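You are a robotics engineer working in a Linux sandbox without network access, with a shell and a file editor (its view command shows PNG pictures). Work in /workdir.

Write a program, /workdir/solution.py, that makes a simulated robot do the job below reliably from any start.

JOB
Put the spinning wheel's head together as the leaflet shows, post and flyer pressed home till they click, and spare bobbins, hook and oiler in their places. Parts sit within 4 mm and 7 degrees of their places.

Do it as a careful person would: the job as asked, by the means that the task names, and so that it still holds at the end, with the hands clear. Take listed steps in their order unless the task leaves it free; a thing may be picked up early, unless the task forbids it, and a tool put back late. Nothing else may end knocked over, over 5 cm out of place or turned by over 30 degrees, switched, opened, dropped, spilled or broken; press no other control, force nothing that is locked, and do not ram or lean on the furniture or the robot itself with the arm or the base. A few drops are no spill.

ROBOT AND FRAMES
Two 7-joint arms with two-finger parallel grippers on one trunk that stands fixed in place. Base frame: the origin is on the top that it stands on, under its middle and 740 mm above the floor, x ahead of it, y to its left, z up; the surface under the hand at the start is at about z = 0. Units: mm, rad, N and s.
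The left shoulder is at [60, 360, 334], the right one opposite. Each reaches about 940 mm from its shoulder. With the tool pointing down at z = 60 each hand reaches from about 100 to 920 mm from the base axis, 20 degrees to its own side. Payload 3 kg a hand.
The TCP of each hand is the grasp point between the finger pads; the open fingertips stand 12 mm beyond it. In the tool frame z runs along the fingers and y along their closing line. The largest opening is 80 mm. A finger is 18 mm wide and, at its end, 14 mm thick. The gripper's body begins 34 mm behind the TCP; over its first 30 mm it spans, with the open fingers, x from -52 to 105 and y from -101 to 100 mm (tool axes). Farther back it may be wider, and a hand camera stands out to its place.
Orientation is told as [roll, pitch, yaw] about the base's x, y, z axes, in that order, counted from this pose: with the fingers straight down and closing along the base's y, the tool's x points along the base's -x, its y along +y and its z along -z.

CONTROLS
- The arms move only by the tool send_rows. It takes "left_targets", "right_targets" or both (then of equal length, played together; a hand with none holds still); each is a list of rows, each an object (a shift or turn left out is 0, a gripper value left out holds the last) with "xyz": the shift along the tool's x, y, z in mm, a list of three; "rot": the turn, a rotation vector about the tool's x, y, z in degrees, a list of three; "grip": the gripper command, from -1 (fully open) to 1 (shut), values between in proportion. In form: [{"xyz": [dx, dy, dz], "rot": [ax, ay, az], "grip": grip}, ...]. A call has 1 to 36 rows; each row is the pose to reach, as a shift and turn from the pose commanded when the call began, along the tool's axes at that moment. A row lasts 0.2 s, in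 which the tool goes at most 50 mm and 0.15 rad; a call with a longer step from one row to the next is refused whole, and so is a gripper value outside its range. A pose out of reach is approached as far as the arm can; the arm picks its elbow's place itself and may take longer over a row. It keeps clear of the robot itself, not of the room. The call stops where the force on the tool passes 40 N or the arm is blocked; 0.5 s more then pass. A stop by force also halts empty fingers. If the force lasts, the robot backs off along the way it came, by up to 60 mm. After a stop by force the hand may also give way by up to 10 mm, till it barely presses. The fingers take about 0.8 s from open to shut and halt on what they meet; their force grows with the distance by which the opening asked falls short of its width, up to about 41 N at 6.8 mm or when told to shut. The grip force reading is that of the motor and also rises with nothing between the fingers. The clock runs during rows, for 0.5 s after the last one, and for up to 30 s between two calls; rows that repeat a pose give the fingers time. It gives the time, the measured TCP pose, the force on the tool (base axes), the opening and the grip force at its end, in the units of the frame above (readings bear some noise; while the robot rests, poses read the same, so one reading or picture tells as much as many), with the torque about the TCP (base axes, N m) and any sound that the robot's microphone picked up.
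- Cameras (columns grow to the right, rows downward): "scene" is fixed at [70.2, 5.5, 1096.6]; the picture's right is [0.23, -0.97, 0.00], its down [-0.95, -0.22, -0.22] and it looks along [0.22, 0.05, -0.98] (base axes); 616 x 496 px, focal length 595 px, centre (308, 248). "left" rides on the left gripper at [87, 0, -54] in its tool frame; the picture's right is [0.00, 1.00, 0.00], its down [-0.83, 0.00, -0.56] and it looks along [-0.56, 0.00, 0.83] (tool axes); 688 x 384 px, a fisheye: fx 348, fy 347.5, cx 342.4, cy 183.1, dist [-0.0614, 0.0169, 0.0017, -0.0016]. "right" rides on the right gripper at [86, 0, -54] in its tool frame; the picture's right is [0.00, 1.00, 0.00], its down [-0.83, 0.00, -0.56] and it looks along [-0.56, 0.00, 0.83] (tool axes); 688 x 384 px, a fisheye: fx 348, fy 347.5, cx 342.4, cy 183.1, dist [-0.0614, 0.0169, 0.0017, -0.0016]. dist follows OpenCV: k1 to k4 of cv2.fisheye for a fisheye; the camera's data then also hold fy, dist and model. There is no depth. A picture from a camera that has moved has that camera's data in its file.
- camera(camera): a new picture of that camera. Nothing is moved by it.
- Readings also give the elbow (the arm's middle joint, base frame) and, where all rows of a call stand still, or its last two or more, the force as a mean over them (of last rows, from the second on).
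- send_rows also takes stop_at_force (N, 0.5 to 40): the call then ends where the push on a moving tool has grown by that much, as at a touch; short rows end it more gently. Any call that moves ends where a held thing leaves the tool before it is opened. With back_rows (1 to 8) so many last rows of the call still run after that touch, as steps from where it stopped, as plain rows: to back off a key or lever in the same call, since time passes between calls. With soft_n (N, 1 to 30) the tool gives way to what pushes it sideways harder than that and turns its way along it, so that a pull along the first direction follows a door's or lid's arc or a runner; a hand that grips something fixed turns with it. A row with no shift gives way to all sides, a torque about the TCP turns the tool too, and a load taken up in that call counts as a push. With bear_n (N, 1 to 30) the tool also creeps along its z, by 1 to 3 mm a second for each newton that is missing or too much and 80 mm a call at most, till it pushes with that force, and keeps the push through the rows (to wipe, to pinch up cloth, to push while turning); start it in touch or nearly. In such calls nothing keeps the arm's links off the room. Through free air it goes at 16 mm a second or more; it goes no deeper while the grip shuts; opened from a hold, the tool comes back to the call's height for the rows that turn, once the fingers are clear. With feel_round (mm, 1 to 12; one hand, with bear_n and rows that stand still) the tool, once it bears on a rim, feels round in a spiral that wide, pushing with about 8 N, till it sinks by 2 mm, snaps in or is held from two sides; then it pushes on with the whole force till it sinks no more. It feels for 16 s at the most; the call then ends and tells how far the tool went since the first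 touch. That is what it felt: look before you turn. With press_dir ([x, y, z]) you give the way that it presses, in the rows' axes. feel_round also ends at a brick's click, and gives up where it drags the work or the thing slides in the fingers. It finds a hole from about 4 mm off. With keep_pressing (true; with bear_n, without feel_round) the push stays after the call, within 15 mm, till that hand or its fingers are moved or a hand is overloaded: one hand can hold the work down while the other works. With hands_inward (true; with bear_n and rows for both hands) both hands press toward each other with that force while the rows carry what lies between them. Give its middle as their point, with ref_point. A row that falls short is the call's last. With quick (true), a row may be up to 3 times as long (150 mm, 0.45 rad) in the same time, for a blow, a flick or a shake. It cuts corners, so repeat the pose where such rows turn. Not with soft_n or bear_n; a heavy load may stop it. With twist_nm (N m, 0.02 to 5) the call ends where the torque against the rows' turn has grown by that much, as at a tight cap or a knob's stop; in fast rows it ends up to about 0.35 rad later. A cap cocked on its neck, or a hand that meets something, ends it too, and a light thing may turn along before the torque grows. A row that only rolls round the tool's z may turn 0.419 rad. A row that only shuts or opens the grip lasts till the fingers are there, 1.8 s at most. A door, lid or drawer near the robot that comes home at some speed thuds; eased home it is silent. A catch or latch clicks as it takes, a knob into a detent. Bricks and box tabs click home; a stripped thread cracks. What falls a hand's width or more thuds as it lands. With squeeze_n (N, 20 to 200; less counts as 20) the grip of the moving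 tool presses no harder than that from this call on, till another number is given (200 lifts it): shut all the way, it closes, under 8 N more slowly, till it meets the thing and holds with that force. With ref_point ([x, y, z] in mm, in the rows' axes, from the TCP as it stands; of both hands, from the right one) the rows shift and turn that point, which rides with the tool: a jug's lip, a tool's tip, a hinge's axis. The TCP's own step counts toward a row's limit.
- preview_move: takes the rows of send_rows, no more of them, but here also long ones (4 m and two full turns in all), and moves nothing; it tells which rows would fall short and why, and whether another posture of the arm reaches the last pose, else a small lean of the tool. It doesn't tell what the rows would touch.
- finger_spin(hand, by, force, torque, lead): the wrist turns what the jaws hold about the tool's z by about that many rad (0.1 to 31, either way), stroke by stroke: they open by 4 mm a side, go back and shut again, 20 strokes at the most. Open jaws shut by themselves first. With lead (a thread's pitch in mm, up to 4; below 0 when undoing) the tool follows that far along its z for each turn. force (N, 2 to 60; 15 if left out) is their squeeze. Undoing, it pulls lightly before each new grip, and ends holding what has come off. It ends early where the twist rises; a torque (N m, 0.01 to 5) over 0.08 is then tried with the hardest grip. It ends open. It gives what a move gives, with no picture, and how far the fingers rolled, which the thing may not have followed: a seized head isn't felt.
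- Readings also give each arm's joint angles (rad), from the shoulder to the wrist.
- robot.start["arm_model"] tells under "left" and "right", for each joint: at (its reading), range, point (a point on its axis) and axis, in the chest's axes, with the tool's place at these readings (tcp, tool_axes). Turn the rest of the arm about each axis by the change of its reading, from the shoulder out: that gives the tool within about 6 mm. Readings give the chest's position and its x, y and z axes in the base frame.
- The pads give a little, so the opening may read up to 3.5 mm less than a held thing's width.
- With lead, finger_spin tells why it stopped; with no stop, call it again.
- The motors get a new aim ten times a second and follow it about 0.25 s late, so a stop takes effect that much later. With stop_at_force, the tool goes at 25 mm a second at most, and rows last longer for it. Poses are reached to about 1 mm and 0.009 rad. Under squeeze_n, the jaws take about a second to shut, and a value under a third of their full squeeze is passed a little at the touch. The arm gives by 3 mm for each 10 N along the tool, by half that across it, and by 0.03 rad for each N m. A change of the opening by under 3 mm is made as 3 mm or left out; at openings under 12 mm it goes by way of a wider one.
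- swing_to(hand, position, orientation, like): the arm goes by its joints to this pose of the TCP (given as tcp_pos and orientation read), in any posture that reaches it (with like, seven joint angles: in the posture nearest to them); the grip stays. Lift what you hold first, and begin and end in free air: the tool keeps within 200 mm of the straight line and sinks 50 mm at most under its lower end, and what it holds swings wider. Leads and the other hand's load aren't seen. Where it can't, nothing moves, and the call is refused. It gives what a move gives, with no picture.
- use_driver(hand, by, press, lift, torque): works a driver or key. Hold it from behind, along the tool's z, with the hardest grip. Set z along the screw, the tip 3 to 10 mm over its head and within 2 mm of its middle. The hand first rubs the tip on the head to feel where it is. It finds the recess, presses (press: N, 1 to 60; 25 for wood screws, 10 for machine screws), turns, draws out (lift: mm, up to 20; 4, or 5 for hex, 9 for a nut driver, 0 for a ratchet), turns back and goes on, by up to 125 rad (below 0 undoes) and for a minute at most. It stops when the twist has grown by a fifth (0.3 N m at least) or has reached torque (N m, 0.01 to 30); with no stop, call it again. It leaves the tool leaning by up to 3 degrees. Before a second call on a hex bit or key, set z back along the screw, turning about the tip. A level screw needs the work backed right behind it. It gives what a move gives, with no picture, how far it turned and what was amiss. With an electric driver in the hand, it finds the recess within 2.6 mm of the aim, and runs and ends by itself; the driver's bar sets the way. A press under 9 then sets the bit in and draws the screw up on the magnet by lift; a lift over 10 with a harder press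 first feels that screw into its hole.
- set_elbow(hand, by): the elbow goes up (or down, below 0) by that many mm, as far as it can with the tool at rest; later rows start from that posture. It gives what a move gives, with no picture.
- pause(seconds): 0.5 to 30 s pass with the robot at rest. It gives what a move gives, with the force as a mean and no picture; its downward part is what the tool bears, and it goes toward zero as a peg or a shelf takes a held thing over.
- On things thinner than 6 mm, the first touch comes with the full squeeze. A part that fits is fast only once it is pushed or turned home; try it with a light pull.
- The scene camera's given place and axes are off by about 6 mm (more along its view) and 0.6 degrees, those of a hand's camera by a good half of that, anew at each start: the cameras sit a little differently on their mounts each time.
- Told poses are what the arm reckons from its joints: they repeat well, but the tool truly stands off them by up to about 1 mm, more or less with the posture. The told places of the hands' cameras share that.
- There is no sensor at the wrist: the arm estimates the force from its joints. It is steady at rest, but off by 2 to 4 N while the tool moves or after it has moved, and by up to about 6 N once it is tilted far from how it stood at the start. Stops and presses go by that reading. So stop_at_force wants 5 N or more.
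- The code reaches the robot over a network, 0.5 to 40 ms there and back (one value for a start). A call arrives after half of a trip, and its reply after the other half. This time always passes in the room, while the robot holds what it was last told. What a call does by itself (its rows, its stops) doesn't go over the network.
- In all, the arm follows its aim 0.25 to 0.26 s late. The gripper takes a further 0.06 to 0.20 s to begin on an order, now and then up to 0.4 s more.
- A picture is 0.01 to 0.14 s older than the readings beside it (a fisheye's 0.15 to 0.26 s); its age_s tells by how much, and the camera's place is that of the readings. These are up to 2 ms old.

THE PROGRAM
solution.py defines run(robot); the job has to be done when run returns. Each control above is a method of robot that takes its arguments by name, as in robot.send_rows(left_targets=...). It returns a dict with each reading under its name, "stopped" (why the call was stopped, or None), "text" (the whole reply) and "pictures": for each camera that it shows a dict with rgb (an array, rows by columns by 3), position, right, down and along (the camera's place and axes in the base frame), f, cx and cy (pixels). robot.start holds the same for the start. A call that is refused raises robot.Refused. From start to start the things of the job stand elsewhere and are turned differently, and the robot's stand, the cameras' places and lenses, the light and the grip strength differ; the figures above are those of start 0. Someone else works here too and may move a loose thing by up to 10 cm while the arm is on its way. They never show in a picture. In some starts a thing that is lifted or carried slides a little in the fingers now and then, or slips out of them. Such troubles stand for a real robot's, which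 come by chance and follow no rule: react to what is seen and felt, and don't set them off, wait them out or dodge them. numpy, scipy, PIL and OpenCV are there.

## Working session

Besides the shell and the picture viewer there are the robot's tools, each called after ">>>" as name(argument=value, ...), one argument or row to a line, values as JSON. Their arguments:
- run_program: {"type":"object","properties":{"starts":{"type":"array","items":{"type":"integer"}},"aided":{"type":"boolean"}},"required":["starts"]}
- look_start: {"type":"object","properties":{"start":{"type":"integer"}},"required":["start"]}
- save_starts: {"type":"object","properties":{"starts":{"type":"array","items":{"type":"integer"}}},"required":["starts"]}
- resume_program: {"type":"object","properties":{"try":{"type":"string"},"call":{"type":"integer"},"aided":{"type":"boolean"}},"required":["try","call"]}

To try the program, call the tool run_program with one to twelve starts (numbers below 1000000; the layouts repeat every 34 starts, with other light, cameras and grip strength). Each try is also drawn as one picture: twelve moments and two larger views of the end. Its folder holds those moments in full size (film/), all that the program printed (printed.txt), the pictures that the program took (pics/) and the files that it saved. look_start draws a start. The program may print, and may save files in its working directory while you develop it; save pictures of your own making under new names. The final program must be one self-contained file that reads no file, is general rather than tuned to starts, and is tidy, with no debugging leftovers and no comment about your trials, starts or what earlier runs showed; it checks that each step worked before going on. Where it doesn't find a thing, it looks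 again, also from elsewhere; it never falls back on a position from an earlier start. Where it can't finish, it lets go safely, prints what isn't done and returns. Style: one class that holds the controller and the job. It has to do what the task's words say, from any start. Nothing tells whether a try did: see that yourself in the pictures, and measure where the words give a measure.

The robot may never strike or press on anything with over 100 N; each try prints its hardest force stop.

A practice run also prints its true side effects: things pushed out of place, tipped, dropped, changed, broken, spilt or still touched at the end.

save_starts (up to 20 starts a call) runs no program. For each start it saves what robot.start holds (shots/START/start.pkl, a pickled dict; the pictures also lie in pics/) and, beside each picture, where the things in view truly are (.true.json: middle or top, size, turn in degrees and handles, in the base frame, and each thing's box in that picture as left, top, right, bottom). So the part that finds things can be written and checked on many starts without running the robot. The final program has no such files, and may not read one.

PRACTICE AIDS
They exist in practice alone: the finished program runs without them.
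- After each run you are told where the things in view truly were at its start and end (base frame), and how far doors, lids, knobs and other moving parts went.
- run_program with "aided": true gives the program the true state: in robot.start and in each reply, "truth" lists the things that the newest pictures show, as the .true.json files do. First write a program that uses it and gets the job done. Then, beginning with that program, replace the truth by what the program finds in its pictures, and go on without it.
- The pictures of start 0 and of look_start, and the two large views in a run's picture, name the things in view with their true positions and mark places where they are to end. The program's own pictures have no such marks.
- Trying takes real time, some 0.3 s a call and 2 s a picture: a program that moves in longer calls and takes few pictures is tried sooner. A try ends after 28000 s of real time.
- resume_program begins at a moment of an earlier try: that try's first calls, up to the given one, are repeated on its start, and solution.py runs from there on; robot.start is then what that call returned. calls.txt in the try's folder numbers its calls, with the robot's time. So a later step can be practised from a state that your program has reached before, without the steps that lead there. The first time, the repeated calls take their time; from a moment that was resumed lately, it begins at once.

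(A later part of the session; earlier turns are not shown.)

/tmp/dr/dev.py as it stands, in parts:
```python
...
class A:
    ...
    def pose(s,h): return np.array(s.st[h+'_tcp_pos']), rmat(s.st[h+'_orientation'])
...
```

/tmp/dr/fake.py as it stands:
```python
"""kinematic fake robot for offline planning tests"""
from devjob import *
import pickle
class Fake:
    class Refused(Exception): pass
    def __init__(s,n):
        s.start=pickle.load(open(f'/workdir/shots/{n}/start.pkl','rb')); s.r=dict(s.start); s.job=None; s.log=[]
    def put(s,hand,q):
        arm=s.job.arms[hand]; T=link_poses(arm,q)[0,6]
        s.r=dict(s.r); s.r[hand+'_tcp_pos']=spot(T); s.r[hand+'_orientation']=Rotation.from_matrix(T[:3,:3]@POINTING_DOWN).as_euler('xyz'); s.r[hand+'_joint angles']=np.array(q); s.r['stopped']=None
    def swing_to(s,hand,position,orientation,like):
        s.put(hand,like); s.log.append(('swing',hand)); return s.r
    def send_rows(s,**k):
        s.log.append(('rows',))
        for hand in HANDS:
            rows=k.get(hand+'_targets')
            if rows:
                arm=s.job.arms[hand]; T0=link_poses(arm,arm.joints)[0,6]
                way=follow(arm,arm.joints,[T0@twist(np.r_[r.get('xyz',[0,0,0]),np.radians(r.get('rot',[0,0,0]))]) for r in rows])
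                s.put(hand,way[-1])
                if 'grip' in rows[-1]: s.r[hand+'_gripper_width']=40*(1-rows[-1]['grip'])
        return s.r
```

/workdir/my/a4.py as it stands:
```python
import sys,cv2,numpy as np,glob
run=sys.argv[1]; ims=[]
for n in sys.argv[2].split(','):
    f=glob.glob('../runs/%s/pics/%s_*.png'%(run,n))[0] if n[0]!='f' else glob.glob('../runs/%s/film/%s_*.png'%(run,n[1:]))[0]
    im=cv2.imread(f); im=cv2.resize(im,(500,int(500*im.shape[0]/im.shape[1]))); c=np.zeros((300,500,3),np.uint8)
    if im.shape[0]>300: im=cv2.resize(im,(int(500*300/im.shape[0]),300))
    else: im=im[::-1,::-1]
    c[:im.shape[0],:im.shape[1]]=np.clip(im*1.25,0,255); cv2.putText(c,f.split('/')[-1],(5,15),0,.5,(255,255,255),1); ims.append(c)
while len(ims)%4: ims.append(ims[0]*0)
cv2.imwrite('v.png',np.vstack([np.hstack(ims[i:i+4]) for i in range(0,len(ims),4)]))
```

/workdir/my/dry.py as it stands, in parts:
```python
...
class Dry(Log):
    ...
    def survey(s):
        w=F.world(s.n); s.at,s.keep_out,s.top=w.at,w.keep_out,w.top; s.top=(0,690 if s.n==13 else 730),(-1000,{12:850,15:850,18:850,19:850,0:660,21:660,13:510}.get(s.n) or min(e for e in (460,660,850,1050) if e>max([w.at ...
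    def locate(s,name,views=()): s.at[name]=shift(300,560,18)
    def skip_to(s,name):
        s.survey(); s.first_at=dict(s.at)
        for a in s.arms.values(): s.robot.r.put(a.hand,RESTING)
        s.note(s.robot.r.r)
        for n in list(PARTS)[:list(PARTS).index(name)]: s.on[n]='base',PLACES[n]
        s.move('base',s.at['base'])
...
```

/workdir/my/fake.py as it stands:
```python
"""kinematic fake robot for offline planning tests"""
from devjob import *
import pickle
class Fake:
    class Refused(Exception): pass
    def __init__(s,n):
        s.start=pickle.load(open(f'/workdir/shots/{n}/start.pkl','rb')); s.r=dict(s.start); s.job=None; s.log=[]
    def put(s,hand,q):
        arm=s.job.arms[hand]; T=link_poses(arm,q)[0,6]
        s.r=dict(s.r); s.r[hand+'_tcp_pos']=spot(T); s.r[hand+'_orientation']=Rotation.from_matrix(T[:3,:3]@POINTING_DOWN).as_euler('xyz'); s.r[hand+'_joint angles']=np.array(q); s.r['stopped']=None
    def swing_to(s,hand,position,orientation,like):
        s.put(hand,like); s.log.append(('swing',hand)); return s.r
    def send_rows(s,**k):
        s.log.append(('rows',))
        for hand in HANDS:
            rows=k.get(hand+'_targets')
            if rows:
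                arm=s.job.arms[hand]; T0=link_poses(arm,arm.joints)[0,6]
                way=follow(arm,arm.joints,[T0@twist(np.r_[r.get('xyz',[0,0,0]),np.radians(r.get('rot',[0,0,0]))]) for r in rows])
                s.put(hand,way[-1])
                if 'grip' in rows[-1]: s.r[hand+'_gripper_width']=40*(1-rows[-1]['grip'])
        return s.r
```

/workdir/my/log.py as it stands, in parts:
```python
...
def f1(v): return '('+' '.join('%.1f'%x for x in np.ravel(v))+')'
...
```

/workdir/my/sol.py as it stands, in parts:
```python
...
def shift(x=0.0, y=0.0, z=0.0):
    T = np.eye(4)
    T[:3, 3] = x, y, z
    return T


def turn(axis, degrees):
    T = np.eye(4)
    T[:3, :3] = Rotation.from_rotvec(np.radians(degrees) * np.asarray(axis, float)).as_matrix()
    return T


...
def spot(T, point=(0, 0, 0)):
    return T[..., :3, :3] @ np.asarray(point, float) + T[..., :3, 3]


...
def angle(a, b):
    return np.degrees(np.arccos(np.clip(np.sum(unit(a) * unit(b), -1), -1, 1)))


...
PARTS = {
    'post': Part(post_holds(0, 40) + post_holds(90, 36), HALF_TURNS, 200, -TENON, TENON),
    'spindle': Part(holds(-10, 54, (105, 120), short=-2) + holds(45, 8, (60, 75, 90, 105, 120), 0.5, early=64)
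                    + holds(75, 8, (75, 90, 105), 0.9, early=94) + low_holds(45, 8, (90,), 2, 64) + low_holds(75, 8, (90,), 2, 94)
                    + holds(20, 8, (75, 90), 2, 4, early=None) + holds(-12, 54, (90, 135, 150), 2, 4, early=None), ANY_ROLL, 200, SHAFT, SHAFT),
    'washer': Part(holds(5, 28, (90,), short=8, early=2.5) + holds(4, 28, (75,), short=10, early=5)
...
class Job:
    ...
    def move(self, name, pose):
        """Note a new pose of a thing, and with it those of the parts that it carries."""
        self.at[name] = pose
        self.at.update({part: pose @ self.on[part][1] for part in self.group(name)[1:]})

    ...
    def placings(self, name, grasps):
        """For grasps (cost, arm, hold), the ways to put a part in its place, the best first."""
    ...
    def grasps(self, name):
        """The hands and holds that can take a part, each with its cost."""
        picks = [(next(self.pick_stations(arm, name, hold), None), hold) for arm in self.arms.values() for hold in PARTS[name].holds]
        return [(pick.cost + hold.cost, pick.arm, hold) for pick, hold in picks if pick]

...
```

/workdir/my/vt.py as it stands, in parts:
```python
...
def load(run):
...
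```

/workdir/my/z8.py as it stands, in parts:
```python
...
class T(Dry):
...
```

>>> run_program(
  starts=[407,410,411,412,413,414,415,416,417,418,419],
)

```text
start 407: the program ran to its end; ended at 882 s after 425 calls; force stops 0; side effects: none; picture: runs/040_start407/film.png
truly, at the start (base frame, mm): spinning head base middle [227.0, 53.0, 15.0], turned -35.0 degrees; whorl spindle middle [279.0, 333.0, 47.0], turned -10.0 degrees; leather washer middle [280.0, -154.0, 25.0], turned -175.0 degrees; empty bobbin middle [290.0, -252.0, 46.0], turned -175.0 degrees; tension knob middle [443.0, 124.0, 11.0], turned -180.0 degrees; blue threading hook middle [346.0, 411.0, 61.0], turned -88.0 degrees; yellow oiler middle [427.0, 81.0, 40.0], turned 102.0 degrees; steel bobbin pin middle [426.0, 263.0, 65.0], turned -88.0 degrees; red wool bobbin middle [362.0, -303.0, 63.0], turned -85.0 degrees; steel bobbin pin middle [424.0, 338.0, 65.0], turned -88.0 degrees; green wool bobbin middle [437.0, -297.0, 63.0], turned -85.0 degrees; bearing post middle [425.0, 515.0, 18.0], turned -32.0 degrees; wooden flyer middle [378.0, -195.0, 38.0], turned 92.0 degrees; spinning head leaflet middle [634.0, 102.0, 133.0], turned -89.0 degrees; bobbin board middle [354.0, -234.0, 18.0], turned -85.0 degrees; spindle parts board middle [346.0, 336.0, 25.0], turned -88.0 degrees
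truly, at the end (base frame, mm): spinning head base middle [237.0, 46.0, 15.0], turned -34.0 degrees; whorl spindle middle [200.0, 23.0, 124.0], turned 62.0 degrees; empty bobbin middle [220.0, 10.0, 123.0], turned 61.0 degrees; tension knob middle [165.0, 46.0, 160.0], turned -52.0 degrees; blue threading hook middle [212.0, 117.0, 61.0], turned 41.0 degrees; yellow oiler middle [166.0, 147.0, 46.0], turned 23.0 degrees; steel bobbin pin middle [349.0, 25.0, 65.0], turned -108.0 degrees; red wool bobbin middle [284.0, 70.0, 73.0], turned -63.0 degrees; steel bobbin pin middle [283.0, 70.0, 65.0], turned -4.0 degrees; green wool bobbin middle [350.0, 25.0, 73.0], turned -49.0 degrees; bearing post middle [165.0, 46.0, 82.0], turned -33.0 degrees; wooden flyer middle [241.0, -4.0, 123.0], turned 178.0 degrees; red chime candle middle [359.0, -690.0, 51.0], turned -90.0 degrees; brass candle cup middle [279.0, -690.0, 28.0], turned -90.0 degrees; blue chime base middle [314.0, -850.0, 19.0], turned -90.0 degrees; red chime candle middle [359.0, -630.0, 51.0], turned -90.0 degrees
The head is put together.

start 410: the program ran to its end; ended at 814 s after 395 calls; force stops 0; side effects: none; picture: runs/040_start410/film.png
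truly, at the start (base frame, mm): spinning head base middle [337.0, 36.0, 15.0], turned -94.0 degrees; whorl spindle middle [274.0, 379.0, 47.0], turned -22.0 degrees; leather washer middle [202.0, -215.0, 25.0], turned -170.0 degrees; empty bobbin middle [220.0, -311.0, 46.0], turned -170.0 degrees; tension knob middle [123.0, 226.0, 20.0], turned 0.0 degrees; blue threading hook middle [355.0, 443.0, 61.0], turned -99.0 degrees; yellow oiler middle [460.0, 85.0, 40.0], turned 178.0 degrees; steel bobbin pin middle [405.0, 282.0, 65.0], turned -99.0 degrees; red wool bobbin middle [297.0, -356.0, 63.0], turned -80.0 degrees; steel bobbin pin middle [417.0, 356.0, 65.0], turned -99.0 degrees; green wool bobbin middle [371.0, -343.0, 63.0], turned -80.0 degrees; bearing post middle [133.0, 52.0, 18.0], turned 63.0 degrees; wooden flyer middle [304.0, -246.0, 38.0], turned 98.0 degrees; spinning head leaflet middle [608.0, 58.0, 133.0], turned -92.0 degrees; spindle parts board middle [341.0, 369.0, 25.0], turned -99.0 degrees; red chime candle middle [359.0, -510.0, 51.0], turned -90.0 degrees
truly, at the end (base frame, mm): spinning head base middle [336.0, 31.0, 15.0], turned -94.0 degrees; whorl spindle middle [297.0, 53.0, 124.0], turned 2.0 degrees; leather washer middle [299.0, 73.0, 124.0], turned 98.0 degrees; empty bobbin middle [296.0, 28.0, 123.0], turned 174.0 degrees; tension knob middle [300.0, 93.0, 160.0], turned 71.0 degrees; blue threading hook middle [385.0, 88.0, 61.0], turned -49.0 degrees; yellow oiler middle [388.0, 144.0, 46.0], turned 174.0 degrees; steel bobbin pin middle [374.0, -76.0, 65.0], turned -35.0 degrees; red wool bobbin middle [379.0, 4.0, 73.0], turned -153.0 degrees; steel bobbin pin middle [379.0, 4.0, 65.0], turned -3.0 degrees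; green wool bobbin middle [373.0, -76.0, 73.0], turned -168.0 degrees; bearing post middle [300.0, 94.0, 82.0], turned 87.0 degrees; wooden flyer middle [294.0, 3.0, 123.0], turned 94.0 degrees; red chime candle middle [359.0, -690.0, 51.0], turned -90.0 degrees; brass candle cup middle [279.0, -690.0, 28.0], turned -90.0 degrees; blue chime base middle [314.0, -850.0, 19.0], turned -90.0 degrees
The head is put together.

start 411: the program ran to its end; ended at 966 s after 460 calls; force stops 0; side effects: none; picture: runs/040_start411/film.png
truly, at the start (base frame, mm): spinning head base middle [333.0, -14.0, 15.0], turned -94.0 degrees; whorl spindle middle [264.0, 294.0, 47.0], turned -12.0 degrees; leather washer middle [286.0, -216.0, 25.0], turned 170.0 degrees; empty bobbin middle [270.0, -312.0, 46.0], turned 170.0 degrees; tension knob middle [440.0, 166.0, 20.0], turned -15.0 degrees; blue threading hook middle [334.0, 370.0, 61.0], turned -90.0 degrees; yellow oiler middle [539.0, 392.0, 40.0], turned 45.0 degrees; steel bobbin pin middle [409.0, 220.0, 65.0], turned -90.0 degrees; red wool bobbin middle [326.0, -381.0, 63.0], turned -100.0 degrees; steel bobbin pin middle [409.0, 295.0, 65.0], turned -90.0 degrees; green wool bobbin middle [400.0, -394.0, 63.0], turned -100.0 degrees; bearing post middle [119.0, -12.0, 18.0], turned 92.0 degrees; wooden flyer middle [370.0, -280.0, 38.0], turned 77.0 degrees; spindle parts board middle [331.0, 295.0, 25.0], turned -90.0 degrees; spinning head leaflet middle [608.0, -53.0, 133.0], turned -98.0 degrees; bobbin board middle [336.0, -311.0, 18.0], turned -100.0 degrees
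truly, at the end (base frame, mm): spinning head base middle [332.0, -19.0, 15.0], turned -93.0 degrees; whorl spindle middle [293.0, 1.0, 124.0], turned 2.0 degrees; leather washer middle [294.0, 22.0, 124.0], turned 174.0 degrees; empty bobbin middle [292.0, -23.0, 123.0], turned 175.0 degrees; tension knob middle [296.0, 43.0, 160.0], turned -25.0 degrees; blue threading hook middle [381.0, 38.0, 61.0], turned -108.0 degrees; yellow oiler middle [383.0, 93.0, 46.0], turned 42.0 degrees; steel bobbin pin middle [372.0, -126.0, 65.0], turned -63.0 degrees; red wool bobbin middle [377.0, -47.0, 73.0], turned 132.0 degrees; steel bobbin pin middle [376.0, -47.0, 65.0], turned -63.0 degrees; green wool bobbin middle [372.0, -126.0, 73.0], turned 117.0 degrees; bearing post middle [295.0, 43.0, 82.0], turned -93.0 degrees; wooden flyer middle [290.0, -48.0, 123.0], turned 117.0 degrees; red chime candle middle [359.0, -740.0, 51.0], turned -90.0 degrees; red chime candle middle [359.0, -680.0, 51.0], turned -90.0 degrees; brass candle cup middle [279.0, -740.0, 28.0], turned -90.0 degrees
Setback with the empty bobbin: the fingers met something beside the empty bobbin.
Setback with the flyer: the flyer had moved.
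The head is put together.

start 412: the program ran to its end; ended at 858 s after 464 calls; force stops 0; side effects: none; picture: runs/040_start412/film.png
truly, at the start (base frame, mm): spinning head base middle [307.0, 447.0, 15.0], turned -84.0 degrees; whorl spindle middle [264.0, 734.0, 47.0], turned -9.0 degrees; leather washer middle [185.0, 250.0, 25.0], turned 176.0 degrees; empty bobbin middle [179.0, 153.0, 46.0], turned 176.0 degrees; tension knob middle [435.0, 592.0, 20.0], turned 74.0 degrees; blue threading hook middle [330.0, 814.0, 61.0], turned -87.0 degrees; yellow oiler middle [171.0, 704.0, 40.0], turned 43.0 degrees; steel bobbin pin middle [412.0, 667.0, 65.0], turned -87.0 degrees; red wool bobbin middle [243.0, 90.0, 63.0], turned -94.0 degrees; steel bobbin pin middle [408.0, 742.0, 65.0], turned -87.0 degrees; green wool bobbin middle [318.0, 85.0, 63.0], turned -94.0 degrees; bearing post middle [428.0, 933.0, 18.0], turned -164.0 degrees; wooden flyer middle [276.0, 195.0, 38.0], turned 83.0 degrees; red chime candle middle [359.0, -110.0, 51.0], turned -90.0 degrees; red chime candle middle [359.0, -170.0, 51.0], turned -90.0 degrees; bobbin board middle [245.0, 160.0, 18.0], turned -94.0 degrees
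truly, at the end (base frame, mm): spinning head base middle [307.0, 439.0, 15.0], turned -84.0 degrees; whorl spindle middle [266.0, 454.0, 124.0], turned -175.0 degrees; leather washer middle [263.0, 473.0, 124.0], turned 10.0 degrees; empty bobbin middle [269.0, 429.0, 123.0], turned 11.0 degrees; tension knob middle [261.0, 494.0, 160.0], turned 175.0 degrees; blue threading hook middle [345.0, 504.0, 61.0], turned -53.0 degrees; yellow oiler middle [339.0, 558.0, 46.0], turned 20.0 degrees; steel bobbin pin middle [364.0, 339.0, 65.0], turned -99.0 degrees; red wool bobbin middle [356.0, 420.0, 73.0], turned -39.0 degrees; steel bobbin pin middle [355.0, 419.0, 65.0], turned -83.0 degrees; green wool bobbin middle [364.0, 339.0, 73.0], turned -98.0 degrees; bearing post middle [261.0, 494.0, 82.0], turned 97.0 degrees; wooden flyer middle [272.0, 404.0, 123.0], turned 101.0 degrees; brass vane wheel middle [374.0, -770.0, 65.0], turned -90.0 degrees; spindle parts board middle [331.0, 739.0, 25.0], turned -87.0 degrees; chime parts board middle [336.0, -715.0, 46.0], turned -90.0 degrees
Setback with the post: the post did not find its way in.
The head is put together.

start 413: the program ran to its end; ended at 1166 s after 547 calls; force stops 0; side effects: none; picture: runs/040_start413/film.png
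truly, at the start (base frame, mm): spinning head base middle [281.0, -82.0, 15.0], turned 179.0 degrees; whorl spindle middle [203.0, 128.0, 47.0], turned -10.0 degrees; leather washer middle [272.0, -394.0, 25.0], turned 178.0 degrees; empty bobbin middle [270.0, -491.0, 46.0], turned 178.0 degrees; tension knob middle [232.0, 294.0, 20.0], turned -43.0 degrees; blue threading hook middle [271.0, 206.0, 61.0], turned -88.0 degrees; yellow oiler middle [482.0, 224.0, 40.0], turned 175.0 degrees; steel bobbin pin middle [351.0, 59.0, 65.0], turned -88.0 degrees; red wool bobbin middle [336.0, -551.0, 63.0], turned -92.0 degrees; steel bobbin pin middle [348.0, 134.0, 65.0], turned -88.0 degrees; green wool bobbin middle [411.0, -553.0, 63.0], turned -92.0 degrees; bearing post middle [358.0, -283.0, 18.0], turned -16.0 degrees; wooden flyer middle [365.0, -445.0, 38.0], turned 85.0 degrees; spinning head leaflet middle [557.0, -133.0, 133.0], turned -91.0 degrees; bobbin board middle [336.0, -481.0, 18.0], turned -92.0 degrees; red chime candle middle [359.0, -710.0, 51.0], turned -90.0 degrees
truly, at the end (base frame, mm): spinning head base middle [234.0, -116.0, 15.0], turned -159.0 degrees; whorl spindle middle [237.0, -71.0, 124.0], turned -64.0 degrees; leather washer middle [256.0, -64.0, 124.0], turned 33.0 degrees; empty bobbin middle [214.0, -80.0, 123.0], turned 36.0 degrees; tension knob middle [276.0, -57.0, 160.0], turned 24.0 degrees; blue threading hook middle [306.0, -136.0, 61.0], turned -114.0 degrees; yellow oiler middle [357.0, -118.0, 46.0], turned 174.0 degrees; steel bobbin pin middle [152.0, -195.0, 65.0], turned -69.0 degrees; red wool bobbin middle [227.0, -166.0, 73.0], turned -74.0 degrees; steel bobbin pin middle [226.0, -167.0, 65.0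], turned -99.0 degrees; green wool bobbin middle [151.0, -195.0, 73.0], turned 55.0 degrees; bearing post middle [276.0, -57.0, 82.0], turned -159.0 degrees; wooden flyer middle [191.0, -89.0, 123.0], turned 7.0 degrees; red chime candle middle [359.0, -770.0, 51.0], turned -90.0 degrees; red chime candle middle [359.0, -830.0, 51.0], turned -90.0 degrees; red chime candle middle [359.0, -710.0, 51.0], turned -90.0 degrees
Setback with the flyer: the flyer slipped out of the fingers.
Setback with the red bobbin: the red bobbin slipped out of the fingers.
Setback with the green bobbin: the green bobbin slipped out of the fingers.
The head is put together.

start 414: the program ran to its end; ended at 870 s after 440 calls; force stops 0; side effects: none; picture: runs/040_start414/film.png
truly, at the start (base frame, mm): spinning head base middle [309.0, 448.0, 15.0], turned 109.0 degrees; whorl spindle middle [264.0, 744.0, 47.0], turned -12.0 degrees; leather washer middle [291.0, 213.0, 25.0], turned 165.0 degrees; empty bobbin middle [267.0, 119.0, 46.0], turned 165.0 degrees; tension knob middle [124.0, 640.0, 20.0], turned 154.0 degrees; blue threading hook middle [334.0, 820.0, 61.0], turned -90.0 degrees; yellow oiler middle [174.0, 819.0, 40.0], turned -156.0 degrees; steel bobbin pin middle [409.0, 670.0, 65.0], turned -90.0 degrees; red wool bobbin middle [317.0, 45.0, 63.0], turned -105.0 degrees; steel bobbin pin middle [409.0, 745.0, 65.0], turned -90.0 degrees; green wool bobbin middle [389.0, 25.0, 63.0], turned -105.0 degrees; bearing post middle [298.0, 943.0, 18.0], turned -154.0 degrees; wooden flyer middle [369.0, 142.0, 38.0], turned 72.0 degrees; bobbin board middle [333.0, 113.0, 18.0], turned -105.0 degrees; red chime candle middle [359.0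, -110.0, 51.0], turned -90.0 degrees; spindle parts board middle [331.0, 745.0, 25.0], turned -90.0 degrees
truly, at the end (base frame, mm): spinning head base middle [309.0, 457.0, 15.0], turned 110.0 degrees; whorl spindle middle [353.0, 452.0, 124.0], turned -159.0 degrees; leather washer middle [359.0, 433.0, 124.0], turned -159.0 degrees; empty bobbin middle [344.0, 476.0, 123.0], turned -159.0 degrees; tension knob middle [366.0, 414.0, 160.0], turned 82.0 degrees; blue threading hook middle [287.0, 385.0, 61.0], turned -111.0 degrees; yellow oiler middle [305.0, 333.0, 46.0], turned 90.0 degrees; steel bobbin pin middle [231.0, 541.0, 65.0], turned -56.0 degrees; red wool bobbin middle [259.0, 465.0, 73.0], turned -85.0 degrees; steel bobbin pin middle [259.0, 465.0, 65.0], turned -130.0 degrees; green wool bobbin middle [232.0, 541.0, 73.0], turned -10.0 degrees; bearing post middle [367.0, 414.0, 82.0], turned -70.0 degrees; wooden flyer middle [336.0, 499.0, 123.0], turned -53.0 degrees; brass vane wheel middle [374.0, -770.0, 65.0], turned -90.0 degrees; spindle parts board middle [331.0, 745.0, 25.0], turned -90.0 degrees; chime parts board middle [336.0, -715.0, 46.0], turned -90.0 degrees
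Setback with the inner pin: the inner pin slipped out of the fingers.
The head is put together.

start 415: the program ran to its end; ended at 926 s after 435 calls; force stops 0; side effects: none; picture: runs/040_start415/film.png
truly, at the start (base frame, mm): spinning head base middle [288.0, -52.0, 15.0], turned -111.0 degrees; whorl spindle middle [264.0, 244.0, 47.0], turned -12.0 degrees; leather washer middle [245.0, -308.0, 25.0], turned -167.0 degrees; empty bobbin middle [268.0, -403.0, 46.0], turned -167.0 degrees; tension knob middle [506.0, 210.0, 20.0], turned 104.0 degrees; blue threading hook middle [334.0, 320.0, 61.0], turned -90.0 degrees; yellow oiler middle [82.0, 143.0, 40.0], turned -169.0 degrees; steel bobbin pin middle [409.0, 170.0, 65.0], turned -90.0 degrees; red wool bobbin middle [347.0, -444.0, 63.0], turned -77.0 degrees; steel bobbin pin middle [409.0, 245.0, 65.0], turned -90.0 degrees; green wool bobbin middle [420.0, -427.0, 63.0], turned -77.0 degrees; bearing post middle [312.0, 426.0, 18.0], turned -8.0 degrees; wooden flyer middle [348.0, -334.0, 38.0], turned 102.0 degrees; spinning head leaflet middle [622.0, -57.0, 133.0], turned -90.0 degrees; bobbin board middle [329.0, -376.0, 18.0], turned -77.0 degrees; red chime candle middle [359.0, -610.0, 51.0], turned -90.0 degrees
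truly, at the end (base frame, mm): spinning head base middle [285.0, -58.0, 15.0], turned -111.0 degrees; whorl spindle middle [253.0, -27.0, 124.0], turned 154.0 degrees; leather washer middle [261.0, -8.0, 124.0], turned -18.0 degrees; empty bobbin middle [245.0, -50.0, 123.0], turned 157.0 degrees; tension knob middle [269.0, 12.0, 160.0], turned 87.0 degrees; blue threading hook middle [348.0, -18.0, 61.0], turned -83.0 degrees; yellow oiler middle [367.0, 33.0, 46.0], turned 153.0 degrees; steel bobbin pin middle [289.0, -173.0, 65.0], turned -6.0 degrees; red wool bobbin middle [317.0, -98.0, 73.0], turned 99.0 degrees; steel bobbin pin middle [317.0, -98.0, 65.0], turned 10.0 degrees; green wool bobbin middle [289.0, -173.0, 73.0], turned 100.0 degrees; bearing post middle [268.0, 12.0, 82.0], turned -111.0 degrees; wooden flyer middle [236.0, -74.0, 123.0], turned 51.0 degrees; red chime candle middle [359.0, -790.0, 51.0], turned -90.0 degrees; red chime candle middle [359.0, -730.0, 51.0], turned -90.0 degrees; brass candle cup middle [279.0, -790.0, 28.0], turned -90.0 degrees
The head is put together.

start 416: the program ran to its end; ended at 762 s after 405 calls; force stops 0; side effects: none; picture: runs/040_start416/film.png
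truly, at the start (base frame, mm): spinning head base middle [248.0, 240.0, 15.0], turned -85.0 degrees; whorl spindle middle [264.0, 522.0, 47.0], turned -13.0 degrees; leather washer middle [145.0, -43.0, 25.0], turned -148.0 degrees; empty bobbin middle [198.0, -125.0, 46.0], turned -148.0 degrees; tension knob middle [124.0, 499.0, 20.0], turned -92.0 degrees; blue threading hook middle [335.0, 597.0, 61.0], turned -91.0 degrees; yellow oiler middle [359.0, 694.0, 40.0], turned -83.0 degrees; steel bobbin pin middle [407.0, 445.0, 65.0], turned -91.0 degrees; red wool bobbin middle [286.0, -139.0, 63.0], turned -58.0 degrees; steel bobbin pin middle [409.0, 520.0, 65.0], turned -91.0 degrees; green wool bobbin middle [350.0, -99.0, 63.0], turned -58.0 degrees; bearing post middle [601.0, 565.0, 18.0], turned -99.0 degrees; wooden flyer middle [251.0, -34.0, 38.0], turned 121.0 degrees; spindle parts board middle [331.0, 522.0, 25.0], turned -91.0 degrees; chimes leaflet middle [598.0, -650.0, 133.0], turned -90.0 degrees; red chime candle middle [359.0, -370.0, 51.0], turned -90.0 degrees
truly, at the end (base frame, mm): spinning head base middle [248.0, 234.0, 15.0], turned -84.0 degrees; whorl spindle middle [206.0, 248.0, 124.0], turned -175.0 degrees; leather washer middle [204.0, 268.0, 124.0], turned -176.0 degrees; empty bobbin middle [208.0, 223.0, 123.0], turned -178.0 degrees; tension knob middle [202.0, 289.0, 160.0], turned 173.0 degrees; blue threading hook middle [287.0, 298.0, 61.0], turned -84.0 degrees; yellow oiler middle [281.0, 352.0, 46.0], turned -76.0 degrees; steel bobbin pin middle [303.0, 134.0, 65.0], turned -114.0 degrees; red wool bobbin middle [296.0, 213.0, 73.0], turned -84.0 degrees; steel bobbin pin middle [296.0, 213.0, 65.0],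 turned -114.0 degrees; green wool bobbin middle [303.0, 133.0, 73.0], turned -130.0 degrees; bearing post middle [202.0, 289.0, 82.0], turned -85.0 degrees; wooden flyer middle [210.0, 198.0, 123.0], turned 81.0 degrees; brass vane wheel middle [374.0, -970.0, 65.0], turned -90.0 degrees; steel bell bracket middle [259.0, -850.0, 39.0], turned -90.0 degrees; chime parts board middle [336.0, -915.0, 46.0], turned -90.0 degrees
Setback with the post: the post had moved.
Setback with the empty bobbin: the empty bobbin stuck on its way in.
The head is put together.

start 417: the program ran to its end; ended at 810 s after 407 calls; force stops 0; side effects: none; picture: runs/040_start417/film.png
truly, at the start (base frame, mm): spinning head base middle [302.0, -226.0, 15.0], turned -2.0 degrees; whorl spindle middle [210.0, 121.0, 47.0], turned 24.0 degrees; leather washer middle [275.0, -394.0, 25.0], turned -178.0 degrees; empty bobbin middle [279.0, -492.0, 46.0], turned -178.0 degrees; tension knob middle [155.0, -86.0, 20.0], turned -18.0 degrees; blue threading hook middle [221.0, 224.0, 61.0], turned -54.0 degrees; yellow oiler middle [473.0, 87.0, 40.0], turned 156.0 degrees; steel bobbin pin middle [371.0, 148.0, 65.0], turned -54.0 degrees; red wool bobbin middle [349.0, -547.0, 63.0], turned -88.0 degrees; steel bobbin pin middle [326.0, 208.0, 65.0], turned -54.0 degrees; green wool bobbin middle [424.0, -544.0, 63.0], turned -88.0 degrees; bearing post middle [537.0, 142.0, 76.0], turned -64.0 degrees; wooden flyer middle [371.0, -439.0, 38.0], turned 89.0 degrees; spinning head leaflet middle [628.0, -123.0, 133.0], turned -90.0 degrees; bobbin board middle [344.0, -477.0, 18.0], turned -88.0 degrees; red chime candle middle [359.0, -710.0, 51.0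], turned -90.0 degrees
truly, at the end (base frame, mm): spinning head base middle [337.0, -199.0, 15.0], turned -22.0 degrees; whorl spindle middle [304.0, -229.0, 124.0], turned -113.0 degrees; leather washer middle [286.0, -221.0, 124.0], turned -113.0 degrees; empty bobbin middle [328.0, -238.0, 123.0], turned -113.0 degrees; tension knob middle [267.0, -214.0, 160.0], turned 55.0 degrees; blue threading hook middle [298.0, -135.0, 61.0], turned 24.0 degrees; yellow oiler middle [248.0, -114.0, 46.0], turned 104.0 degrees; steel bobbin pin middle [451.0, -196.0, 65.0], turned 38.0 degrees; red wool bobbin middle [377.0, -165.0, 73.0], turned -22.0 degrees; steel bobbin pin middle [377.0, -166.0, 65.0], turned -10.0 degrees; green wool bobbin middle [451.0, -196.0, 73.0], turned -37.0 degrees; bearing post middle [266.0, -213.0, 82.0], turned 158.0 degrees; wooden flyer middle [351.0, -248.0, 123.0], turned 125.0 degrees; red chime candle middle [359.0, -770.0, 51.0], turned -90.0 degrees; red chime candle middle [359.0, -830.0, 51.0], turned -90.0 degrees; red chime candle middle [359.0, -710.0, 51.0], turned -90.0 degrees
The head is put together.

start 418: the program ran to its end; ended at 777 s after 397 calls; force stops 0; side effects: none; picture: runs/040_start418/film.png
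truly, at the start (base frame, mm): spinning head base middle [228.0, 10.0, 15.0], turned -103.0 degrees; whorl spindle middle [264.0, 294.0, 47.0], turned -12.0 degrees; leather washer middle [258.0, -227.0, 25.0], turned -170.0 degrees; empty bobbin middle [277.0, -323.0, 46.0], turned -170.0 degrees; tension knob middle [466.0, 455.0, 20.0], turned 55.0 degrees; blue threading hook middle [334.0, 370.0, 61.0], turned -90.0 degrees; yellow oiler middle [514.0, 378.0, 40.0], turned -72.0 degrees; steel bobbin pin middle [409.0, 220.0, 65.0], turned -90.0 degrees; red wool bobbin middle [354.0, -367.0, 63.0], turned -80.0 degrees; steel bobbin pin middle [409.0, 295.0, 65.0], turned -90.0 degrees; green wool bobbin middle [428.0, -354.0, 63.0], turned -80.0 degrees; bearing post middle [422.0, 76.0, 18.0], turned 119.0 degrees; wooden flyer middle [359.0, -258.0, 38.0], turned 97.0 degrees; spinning head leaflet middle [612.0, -115.0, 133.0], turned -91.0 degrees; spindle parts board middle [331.0, 295.0, 25.0], turned -90.0 degrees; bobbin board middle [339.0, -299.0, 18.0], turned -80.0 degrees
truly, at the end (base frame, mm): spinning head base middle [227.0, 4.0, 15.0], turned -103.0 degrees; whorl spindle middle [192.0, 31.0, 124.0], turned -7.0 degrees; leather washer middle [197.0, 51.0, 124.0], turned 165.0 degrees; empty bobbin middle [187.0, 7.0, 123.0], turned 166.0 degrees; tension knob middle [201.0, 72.0, 160.0], turned 10.0 degrees; blue threading hook middle [284.0, 53.0, 61.0], turned -72.0 degrees; yellow oiler middle [296.0, 107.0, 46.0], turned -86.0 degrees; steel bobbin pin middle [248.0, -107.0, 65.0], turned -72.0 degrees; red wool bobbin middle [266.0, -30.0, 73.0], turned 107.0 degrees; steel bobbin pin middle [266.0, -30.0, 65.0], turned -117.0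 degrees; green wool bobbin middle [247.0, -107.0, 73.0], turned 138.0 degrees; bearing post middle [201.0, 72.0, 82.0], turned 77.0 degrees; wooden flyer middle [181.0, -18.0, 123.0], turned 75.0 degrees; red chime candle middle [359.0, -740.0, 51.0], turned -90.0 degrees; red chime candle middle [359.0, -680.0, 51.0], turned -90.0 degrees; brass candle cup middle [279.0, -740.0, 28.0], turned -90.0 degrees
The head is put together.

start 419: the program ran to its end; ended at 1251 s after 592 calls; force stops 0; side effects: none; picture: runs/040_start419/film.png
truly, at the start (base frame, mm): spinning head base middle [302.0, 131.0, 15.0], turned 22.0 degrees; whorl spindle middle [261.0, 438.0, 47.0], turned -12.0 degrees; leather washer middle [215.0, -51.0, 25.0], turned 159.0 degrees; empty bobbin middle [182.0, -143.0, 46.0], turned 159.0 degrees; tension knob middle [183.0, 415.0, 20.0], turned 174.0 degrees; blue threading hook middle [331.0, 514.0, 61.0], turned -90.0 degrees; yellow oiler middle [484.0, 323.0, 40.0], turned 38.0 degrees; steel bobbin pin middle [406.0, 364.0, 65.0], turned -90.0 degrees; red wool bobbin middle [225.0, -221.0, 63.0], turned -111.0 degrees; steel bobbin pin middle [406.0, 439.0, 65.0], turned -90.0 degrees; green wool bobbin middle [295.0, -248.0, 63.0], turned -111.0 degrees; bearing post middle [466.0, 560.0, 18.0], turned -99.0 degrees; wooden flyer middle [286.0, -130.0, 38.0], turned 66.0 degrees; spinning head leaflet middle [607.0, 71.0, 133.0], turned -88.0 degrees; spindle parts board middle [328.0, 439.0, 25.0], turned -90.0 degrees
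truly, at the end (base frame, mm): spinning head base middle [349.0, 139.0, 15.0], turned 44.0 degrees; whorl spindle middle [362.0, 97.0, 124.0], turned 139.0 degrees; empty bobbin middle [380.0, 114.0, 123.0], turned 136.0 degrees; tension knob middle [333.0, 69.0, 160.0], turned 83.0 degrees; blue threading hook middle [329.0, 513.0, 61.0], turned -79.0 degrees; yellow oiler middle [234.0, 92.0, 46.0], turned 22.0 degrees; steel bobbin pin middle [393.0, 244.0, 65.0], turned -46.0 degrees; red wool bobbin middle [335.0, 189.0, 73.0], turned -122.0 degrees; green wool bobbin middle [393.0, 244.0, 73.0], turned -165.0 degrees; bearing post middle [333.0, 69.0, 82.0], turned 44.0 degrees; wooden flyer middle [398.0, 131.0, 123.0], turned -138.0 degrees; blue chime base middle [314.0, -750.0, 19.0], turned -90.0 degrees; steel bell bracket middle [259.0, -950.0, 39.0], turned -90.0 degrees; red chime candle middle [359.0, -590.0, 51.0], turned -90.0 degrees; brass candle cup middle [279.0, -590.0, 28.0], turned -90.0 degrees; brass vane wheel middle [374.0, -1070.0, 65.0], turned -90.0 degrees
Setback with the knob: the knob had moved.
Setback with the knob: the knob had moved.
Setback with the hook: the hook slipped out of the fingers.
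Setback with the hook: the hook slipped out of the fingers.
Setback with the hook: the hook slipped out of the fingers.
Setback with the hook: the hook slipped out of the fingers.
Setback with the hook: the hook slipped out of the fingers.
Setback with the hook: the hook slipped out of the fingers.
Setback with the hook: the hook slipped out of the fingers.
Setback with the hook: the hook slipped out of the fingers.
Setback with the hook: the hook slipped out of the fingers.
Setback with the hook: the hook slipped out of the fingers.
Stopped: the hook could not be put in its place.
Not done: hook.
```

```bash
cd /workdir/my; cat sc.py; ls ../runs/040_start419/film; tail -n 150 ../runs/040_start419/calls.txt | awk '{printf "%s:%s:%s ",$1,int($2),substr($4,1,3)}'; echo; python3 - <<'EOF'
import json,glob
for f in sorted(glob.glob('/workdir/runs/040_start419/pics/*.json')):
    n=int(f.split('/')[-1][:3])
    if n>430:
        d=json.load(open(f)); print(f.split('/')[-1][:-5],[round(x) for x in d['position']],end='; ')
EOF
```

```text
"""sc.py: rows of 'start bx by yaw | name x y z ; ...' on stdin -> errors in the base's frame"""
from log import *
K={'sp':'spindle','wa':'washer','eb':'empty bobbin','kn':'knob','ho':'hook','oi':'oiler','pi':'pin','re':'red bobbin','gr':'green bobbin','po':'post','fl':'flyer'}
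for line in sys.stdin:
    if not line.strip(): continue
    h,t=line.split('|'); n,x,y,a=map(float,h.split()); B=shift(x,y)@turn(Z,a); out=[]; worst=0
    for p in t.split(';'):
        k,*c=p.split(); c=spot(inverse(B),np.array(c,float)); names=['inner pin','outer pin'] if k=='pi' else [K[k]]
        e=min((c-spot(PLACES[m],(0,0,MID.get(m,0))) for m in names),key=np.linalg.norm); worst=max(worst,np.linalg.norm(e))
        if np.linalg.norm(e)>2 or k in('sp','fl'): out.append(k+f1(e))
    print(int(n),'worst %.1f'%worst,*out)
00_0s.png
01_38s.png
02_91s.png
03_176s.png
04_224s.png
05_313s.png
06_390s.png
07_543s.png
08_680s.png
09_937s.png
10_1099s.png
11_1251s.png
441:933:sen 442:934:sen 443:937:sen 444:939:sen 445:940:sen 446:943:swi 447:943:cam 448:948:swi 449:948:cam 450:953:swi 451:953:cam 452:959:sen 453:961:swi 454:961:cam 455:964:sen 456:965:sen 457:967:sen 458:968:sen 459:969:sen 460:971:sen 461:972:sen 462:973:sen 463:977:swi 464:977:cam 465:982:swi 466:982:cam 467:987:swi 468:987:cam 469:994:sen 470:997:swi 471:997:cam 472:999:sen 473:1001:sen 474:1002:sen 475:1003:sen 476:1004:sen 477:1007:sen 478:1008:sen 479:1009:sen 480:1017:swi 481:1017:cam 482:1023:swi 483:1023:cam 484:1028:swi 485:1028:cam 486:1034:sen 487:1037:swi 488:1037:cam 489:1039:sen 490:1040:sen 491:1042:sen 492:1043:sen 493:1044:sen 494:1046:sen 495:1048:sen 496:1049:sen 497:1054:swi 498:1054:cam 499:1062:swi 500:1062:cam 501:1067:swi 502:1067:cam 503:1072:sen 504:1078:swi 505:1078:cam 506:1080:sen 507:1081:sen 508:1082:sen 509:1084:sen 510:1085:sen 511:1087:sen 512:1089:sen 513:1090:sen 514:1093:swi 515:1093:cam 516:1099:swi 517:1099:cam 518:1102:swi 519:1102:cam 520:1108:sen 521:1111:swi 522:1111:cam 523:1113:sen 524:1114:sen 525:1116:sen 526:1117:sen 527:1118:sen 528:1120:sen 529:1122:sen 530:1123:sen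 531:1126:swi 532:1126:cam 533:1133:swi 534:1133:cam 535:1138:swi 536:1138:cam 537:1143:sen 538:1150:swi 539:1150:cam 540:1152:sen 541:1154:sen 542:1155:sen 543:1156:sen 544:1157:sen 545:1160:sen 546:1161:sen 547:1162:sen 548:1170:swi 549:1170:cam 550:1175:swi 551:1175:cam 552:1180:swi 553:1180:cam 554:1185:sen 555:1188:swi 556:1188:cam 557:1190:sen 558:1192:sen 559:1193:sen 560:1194:sen 561:1195:sen 562:1198:sen 563:1199:sen 564:1200:sen 565:1202:swi 566:1202:cam 567:1207:swi 568:1208:cam 569:1212:swi 570:1212:cam 571:1218:sen 572:1220:swi 573:1222:swi 574:1224:swi 575:1227:swi 576:1229:swi 577:1230:swi 578:1232:swi 579:1232:cam 580:1234:sen 581:1235:sen 582:1237:sen 583:1238:sen 584:1239:sen 585:1242:sen 586:1243:sen 587:1244:sen 588:1246:swi 589:1248:swi 590:1250:swi 
435_left [486, 293, 240]; 442_left [505, 305, 167]; 449_right [531, 349, 177]; 456_right [301, 108, 183]; 462_right [288, 104, 183]; 466_left [422, 606, 142]; 476_left [492, 638, 260]; 478_left [334, 517, 270]; 480_left [379, 629, 228]; 483_left [323, 495, 231]; 494_left [418, 439, 310]; 496_left [357, 449, 261]; 498_left [378, 627, 230]; 501_left [313, 508, 230]; 511_left [437, 552, 310]; 513_left [384, 471, 259]; 516_left [314, 636, 228]; 519_left [444, 579, 142]; 529_left [416, 440, 310]; 531_left [355, 451, 258]; 533_left [314, 637, 228]; 536_left [444, 578, 143]; 547_left [219, 533, 310]; 549_left [342, 581, 259]; 551_left [497, 502, 182]; 554_left [315, 502, 229]; 564_left [436, 554, 310]; 567_left [395, 538, 260]; 569_left [265, 526, 260]; 572_left [281, 499, 218]; 582_left [419, 443, 310]; 584_left [278, 560, 257]; 586_left [383, 470, 257]; 589_left [458, 522, 145]; 600_left [440, 494, 310]; 602_left [394, 538, 259]; 604_left [254, 610, 229]; 607_left [322, 495, 229]; 617_left [218, 533, 310]; 619_left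 [381, 470, 259]; 621_left [278, 558, 259]; 631_left [429, 462, 175]; 
```

View /workdir/runs/040_start419/film.png

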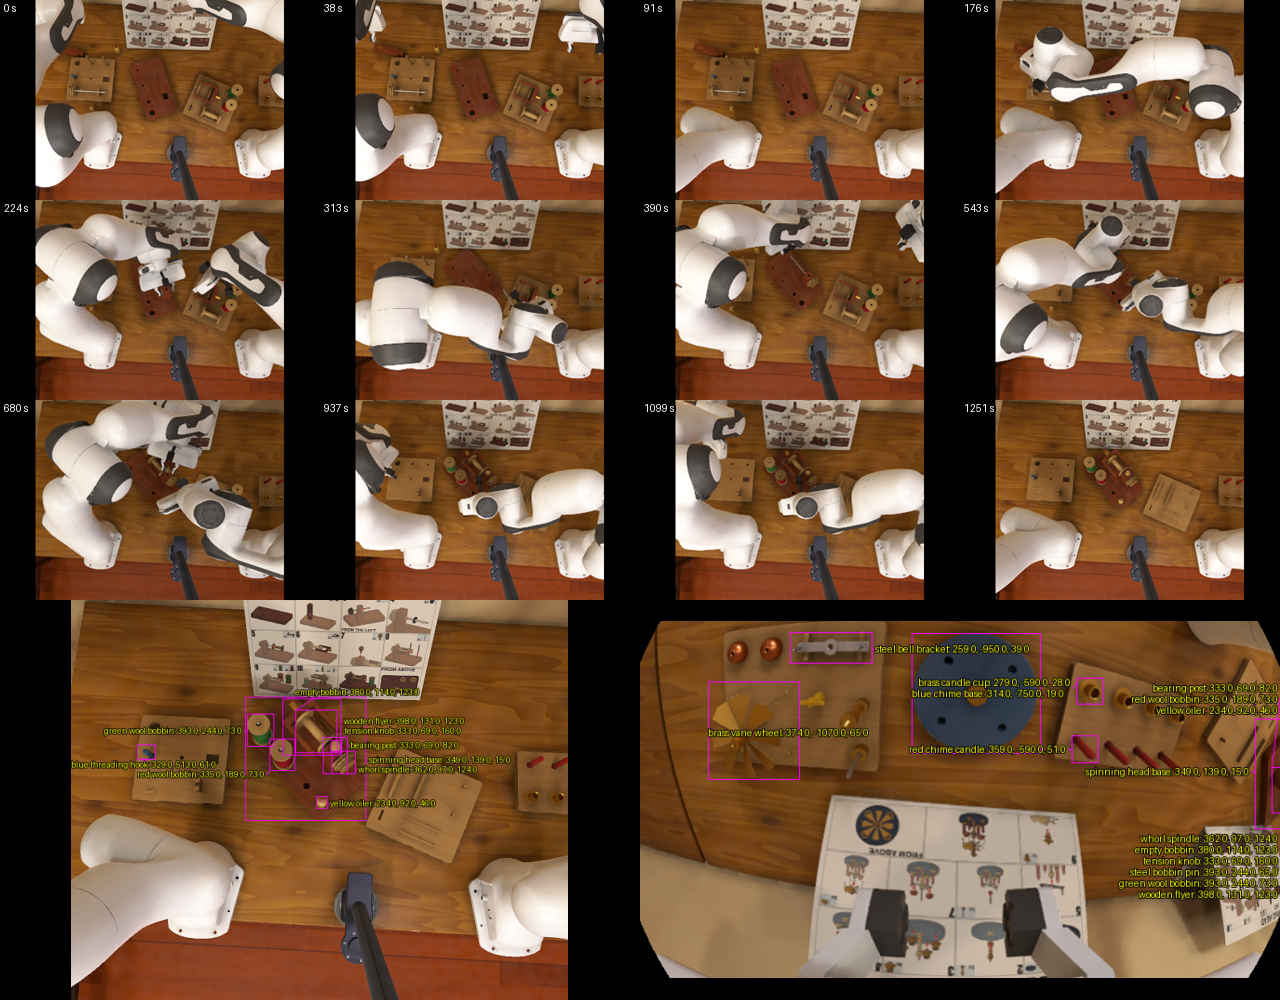

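```bash
cd /workdir/my; python3 a4.py 040_start419 466,476,483,501,519,536,554,572,589,607,631,480; export OMP_NUM_THREADS=1 OPENBLAS_NUM_THREADS=1; cat > a9.py <<'EOF'
from z8 import *
import dry; dry.V=False
j=T(11); j.ev=[]; name=j.name='hook'; j.skip_to(name); j.move('base',shift(349,139)@turn(Z,44)); j.move('spindle board',shift(328,439)@turn(Z,-90))
print(f1(spot(j.at[name])),j.top,[f1(spot(s.pose)) for s in j.keep_out])
G=j.grasps(name); idx=lambda h:[x.pose is h.pose for x in PARTS[name].holds].index(True)
print([(idx(h),a.hand[0],round(c,1)) for c,a,h in G])
print([(idx(h),s.arm.hand[0],round(s.cost,1),h.width) for h,s in j.placings(name,G)])
print([(i,h.width,round(angle(h.pose[:3,2],-Z))) for i,h in enumerate(PARTS[name].holds)])
EOF
python3 a9.py; grep -h -A3 'TAKE hook' ../runs/03[5-8]*/log.txt | grep -E 'TAKE hook|took' | cut -c1-110 | awk '{$1="";$2="";$3=""; print}' | paste - - | sort | cut -c1-120 | head -40
```

```text
(330.5 514.0 6.0) ((0, 730), (-1000, 660)) ['(591.5 70.5 127.1)', '(630.5 71.8 35.0)', '(645.5 72.3 95.0)', '(330.0 -592.4 52.5)']
[(0, 'l', np.float64(0.7)), (2, 'l', np.float64(0.9)), (3, 'l', np.float64(1.1)), (4, 'l', np.float64(1.1)), (6, 'l', np.float64(1.5)), (8, 'l', np.float64(2.0)), (10, 'l', np.float64(1.6)), (11, 'l', np.float64(1.6)), (12, 'l', np.float64(1.9)), (14, 'l', np.float64(2.4)), (18, 'l', np.float64(6.1)), (19, 'l', np.float64(4.7)), (20, 'l', np.float64(4.8)), (21, 'l', np.float64(3.8)), (22, 'l', np.float64(3.7))]
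[(22, 'l', np.float64(2.8), 1.6), (21, 'l', np.float64(2.8), 1.6), (21, 'l', np.float64(3.2), 1.6), (22, 'l', np.float64(3.3), 1.6), (19, 'l', np.float64(2.5), 1.6), (20, 'l', np.float64(2.6), 1.6), (20, 'l', np.float64(2.7), 1.6), (19, 'l', np.float64(2.8), 1.6), (21, 'l', np.float64(4.7), 1.6), (18, 'l', np.float64(3.0), 1.6), (18, 'l', np.float64(3.1), 1.6), (18, 'l', np.float64(3.3), 1.6)]
[(0, 14, 40), (1, 14, 40), (2, 14, 50), (3, 14, 50), (4, 14, 60), (5, 14, 60), (6, 14, 70), (7, 14, 70), (8, 14, 80), (9, 14, 80), (10, 14, 45), (11, 14, 45), (12, 14, 60), (13, 14, 60), (14, 14, 75), (15, 14, 75), (16, 14, 90), (17, 14, 90), (18, 1.6, 0), (19, 1.6, 15), (20, 1.6, 15), (21, 1.6, 30), (22, 1.6, 30)]
   TAKE hook left hold 0 False (0.0 0.0 46.0) (-0.6 0.0 -0.8) 14 4	   took w 13.3 (0.8 0.0 -0.2 0.0 0.0 0.0)
   TAKE hook left hold 0 False (0.0 0.0 46.0) (-0.6 0.0 -0.8) 14 4	   took w 13.3 (0.8 0.0 0.0 0.0 0.0 0.0)
   TAKE hook left hold 10 False (7.4 0.0 49.4) (-0.7 0.0 -0.7) 14 14	   TAKE hook left hold 10 False (7.4 0.0 49.4) (-0.
   TAKE hook left hold 10 False (7.4 0.0 49.4) (-0.7 0.0 -0.7) 14 14	   took w 12.5 (-0.2 0.0 -0.4 0.0 0.0 0.0)
   TAKE hook left hold 10 False (7.4 0.0 49.4) (-0.7 0.0 -0.7) 14 14	   took w 12.9 (-0.0 0.0 -0.1 0.0 0.0 0.0)
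   TAKE hook left hold 10 False (7.4 0.0 49.4) (-0.7 0.0 -0.7) 14 14	   took w 13.0 (0.0 0.0 0.3 0.0 0.0 0.0)
   TAKE hook left hold 11 False (-7.4 0.0 49.4) (0.7 0.0 -0.7) 14 14	   took w 12.6 (-0.3 0.0 1.2 0.0 0.0 0.0)
   TAKE hook left hold 11 False (-7.4 0.0 49.4) (0.7 0.0 -0.7) 14 14	   took w 12.9 (-0.0 0.0 -0.1 0.0 0.0 0.0)
   TAKE hook left hold 11 False (-7.4 0.0 49.4) (0.7 0.0 -0.7) 14 14	   took w 12.9 (0.1 0.0 0.3 0.0 0.0 0.0)
   TAKE hook left hold 18 False (0.0 0.0 85.0) (0.0 0.0 -1.0) 1.6 0.0	   TAKE hook left hold 18 False (0.0 0.0 85.0) (0.
   TAKE hook left hold 18 False (0.0 0.0 85.0) (0.0 0.0 -1.0) 1.6 0.0	   TAKE hook left hold 18 False (0.0 0.0 85.0) (0.
   TAKE hook left hold 2 False (0.0 0.0 46.0) (-0.8 0.0 -0.6) 14 4	
   TAKE hook left hold 2 False (0.0 0.0 46.0) (-0.8 0.0 -0.6) 14 4	   took w 13.0 (-0.4 0.0 0.4 0.0 0.0 0.0)
   TAKE hook left hold 2 False (0.0 0.0 46.0) (-0.8 0.0 -0.6) 14 4	   took w 13.2 (0.1 0.0 0.1 0.0 0.0 0.0)
   TAKE hook left hold 2 False (0.0 0.0 46.0) (-0.8 0.0 -0.6) 14 4	   took w 13.2 (0.6 0.0 -0.3 0.0 0.0 0.0)
   TAKE hook left hold 22 False (0.0 0.0 85.0) (0.5 0.0 -0.9) 1.6 0.0	   took w 0.9 (-0.2 0.0 -0.2 0.0 0.0 0.0)
   TAKE hook left hold 3 False (0.0 0.0 46.0) (0.8 0.0 -0.6) 14 4	   took w 13.2 (0.0 0.0 0.6 0.0 0.0 0.0)
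   TAKE hook right hold 12 False (7.9 0.0 46.6) (-0.9 0.0 -0.5) 14 14	   took w 13.0 (0.5 0.0 0.2 0.0 0.0 0.0)
   TAKE hook right hold 18 False (0.0 0.0 85.0) (0.0 0.0 -1.0) 1.6 0.0	   took w 0.9 (0.2 0.0 -0.1 0.0 0.0 0.0)
   TAKE hook right hold 2 False (0.0 0.0 46.0) (-0.8 0.0 -0.6) 14 4	   took w 13.0 (-0.3 0.0 0.3 0.0 0.0 0.0)
   TAKE hook right hold 21 False (0.0 0.0 85.0) (-0.5 0.0 -0.9) 1.6 0.0	   took w 0.7 (-0.3 0.0 0.2 0.0 0.0 0.0)
```

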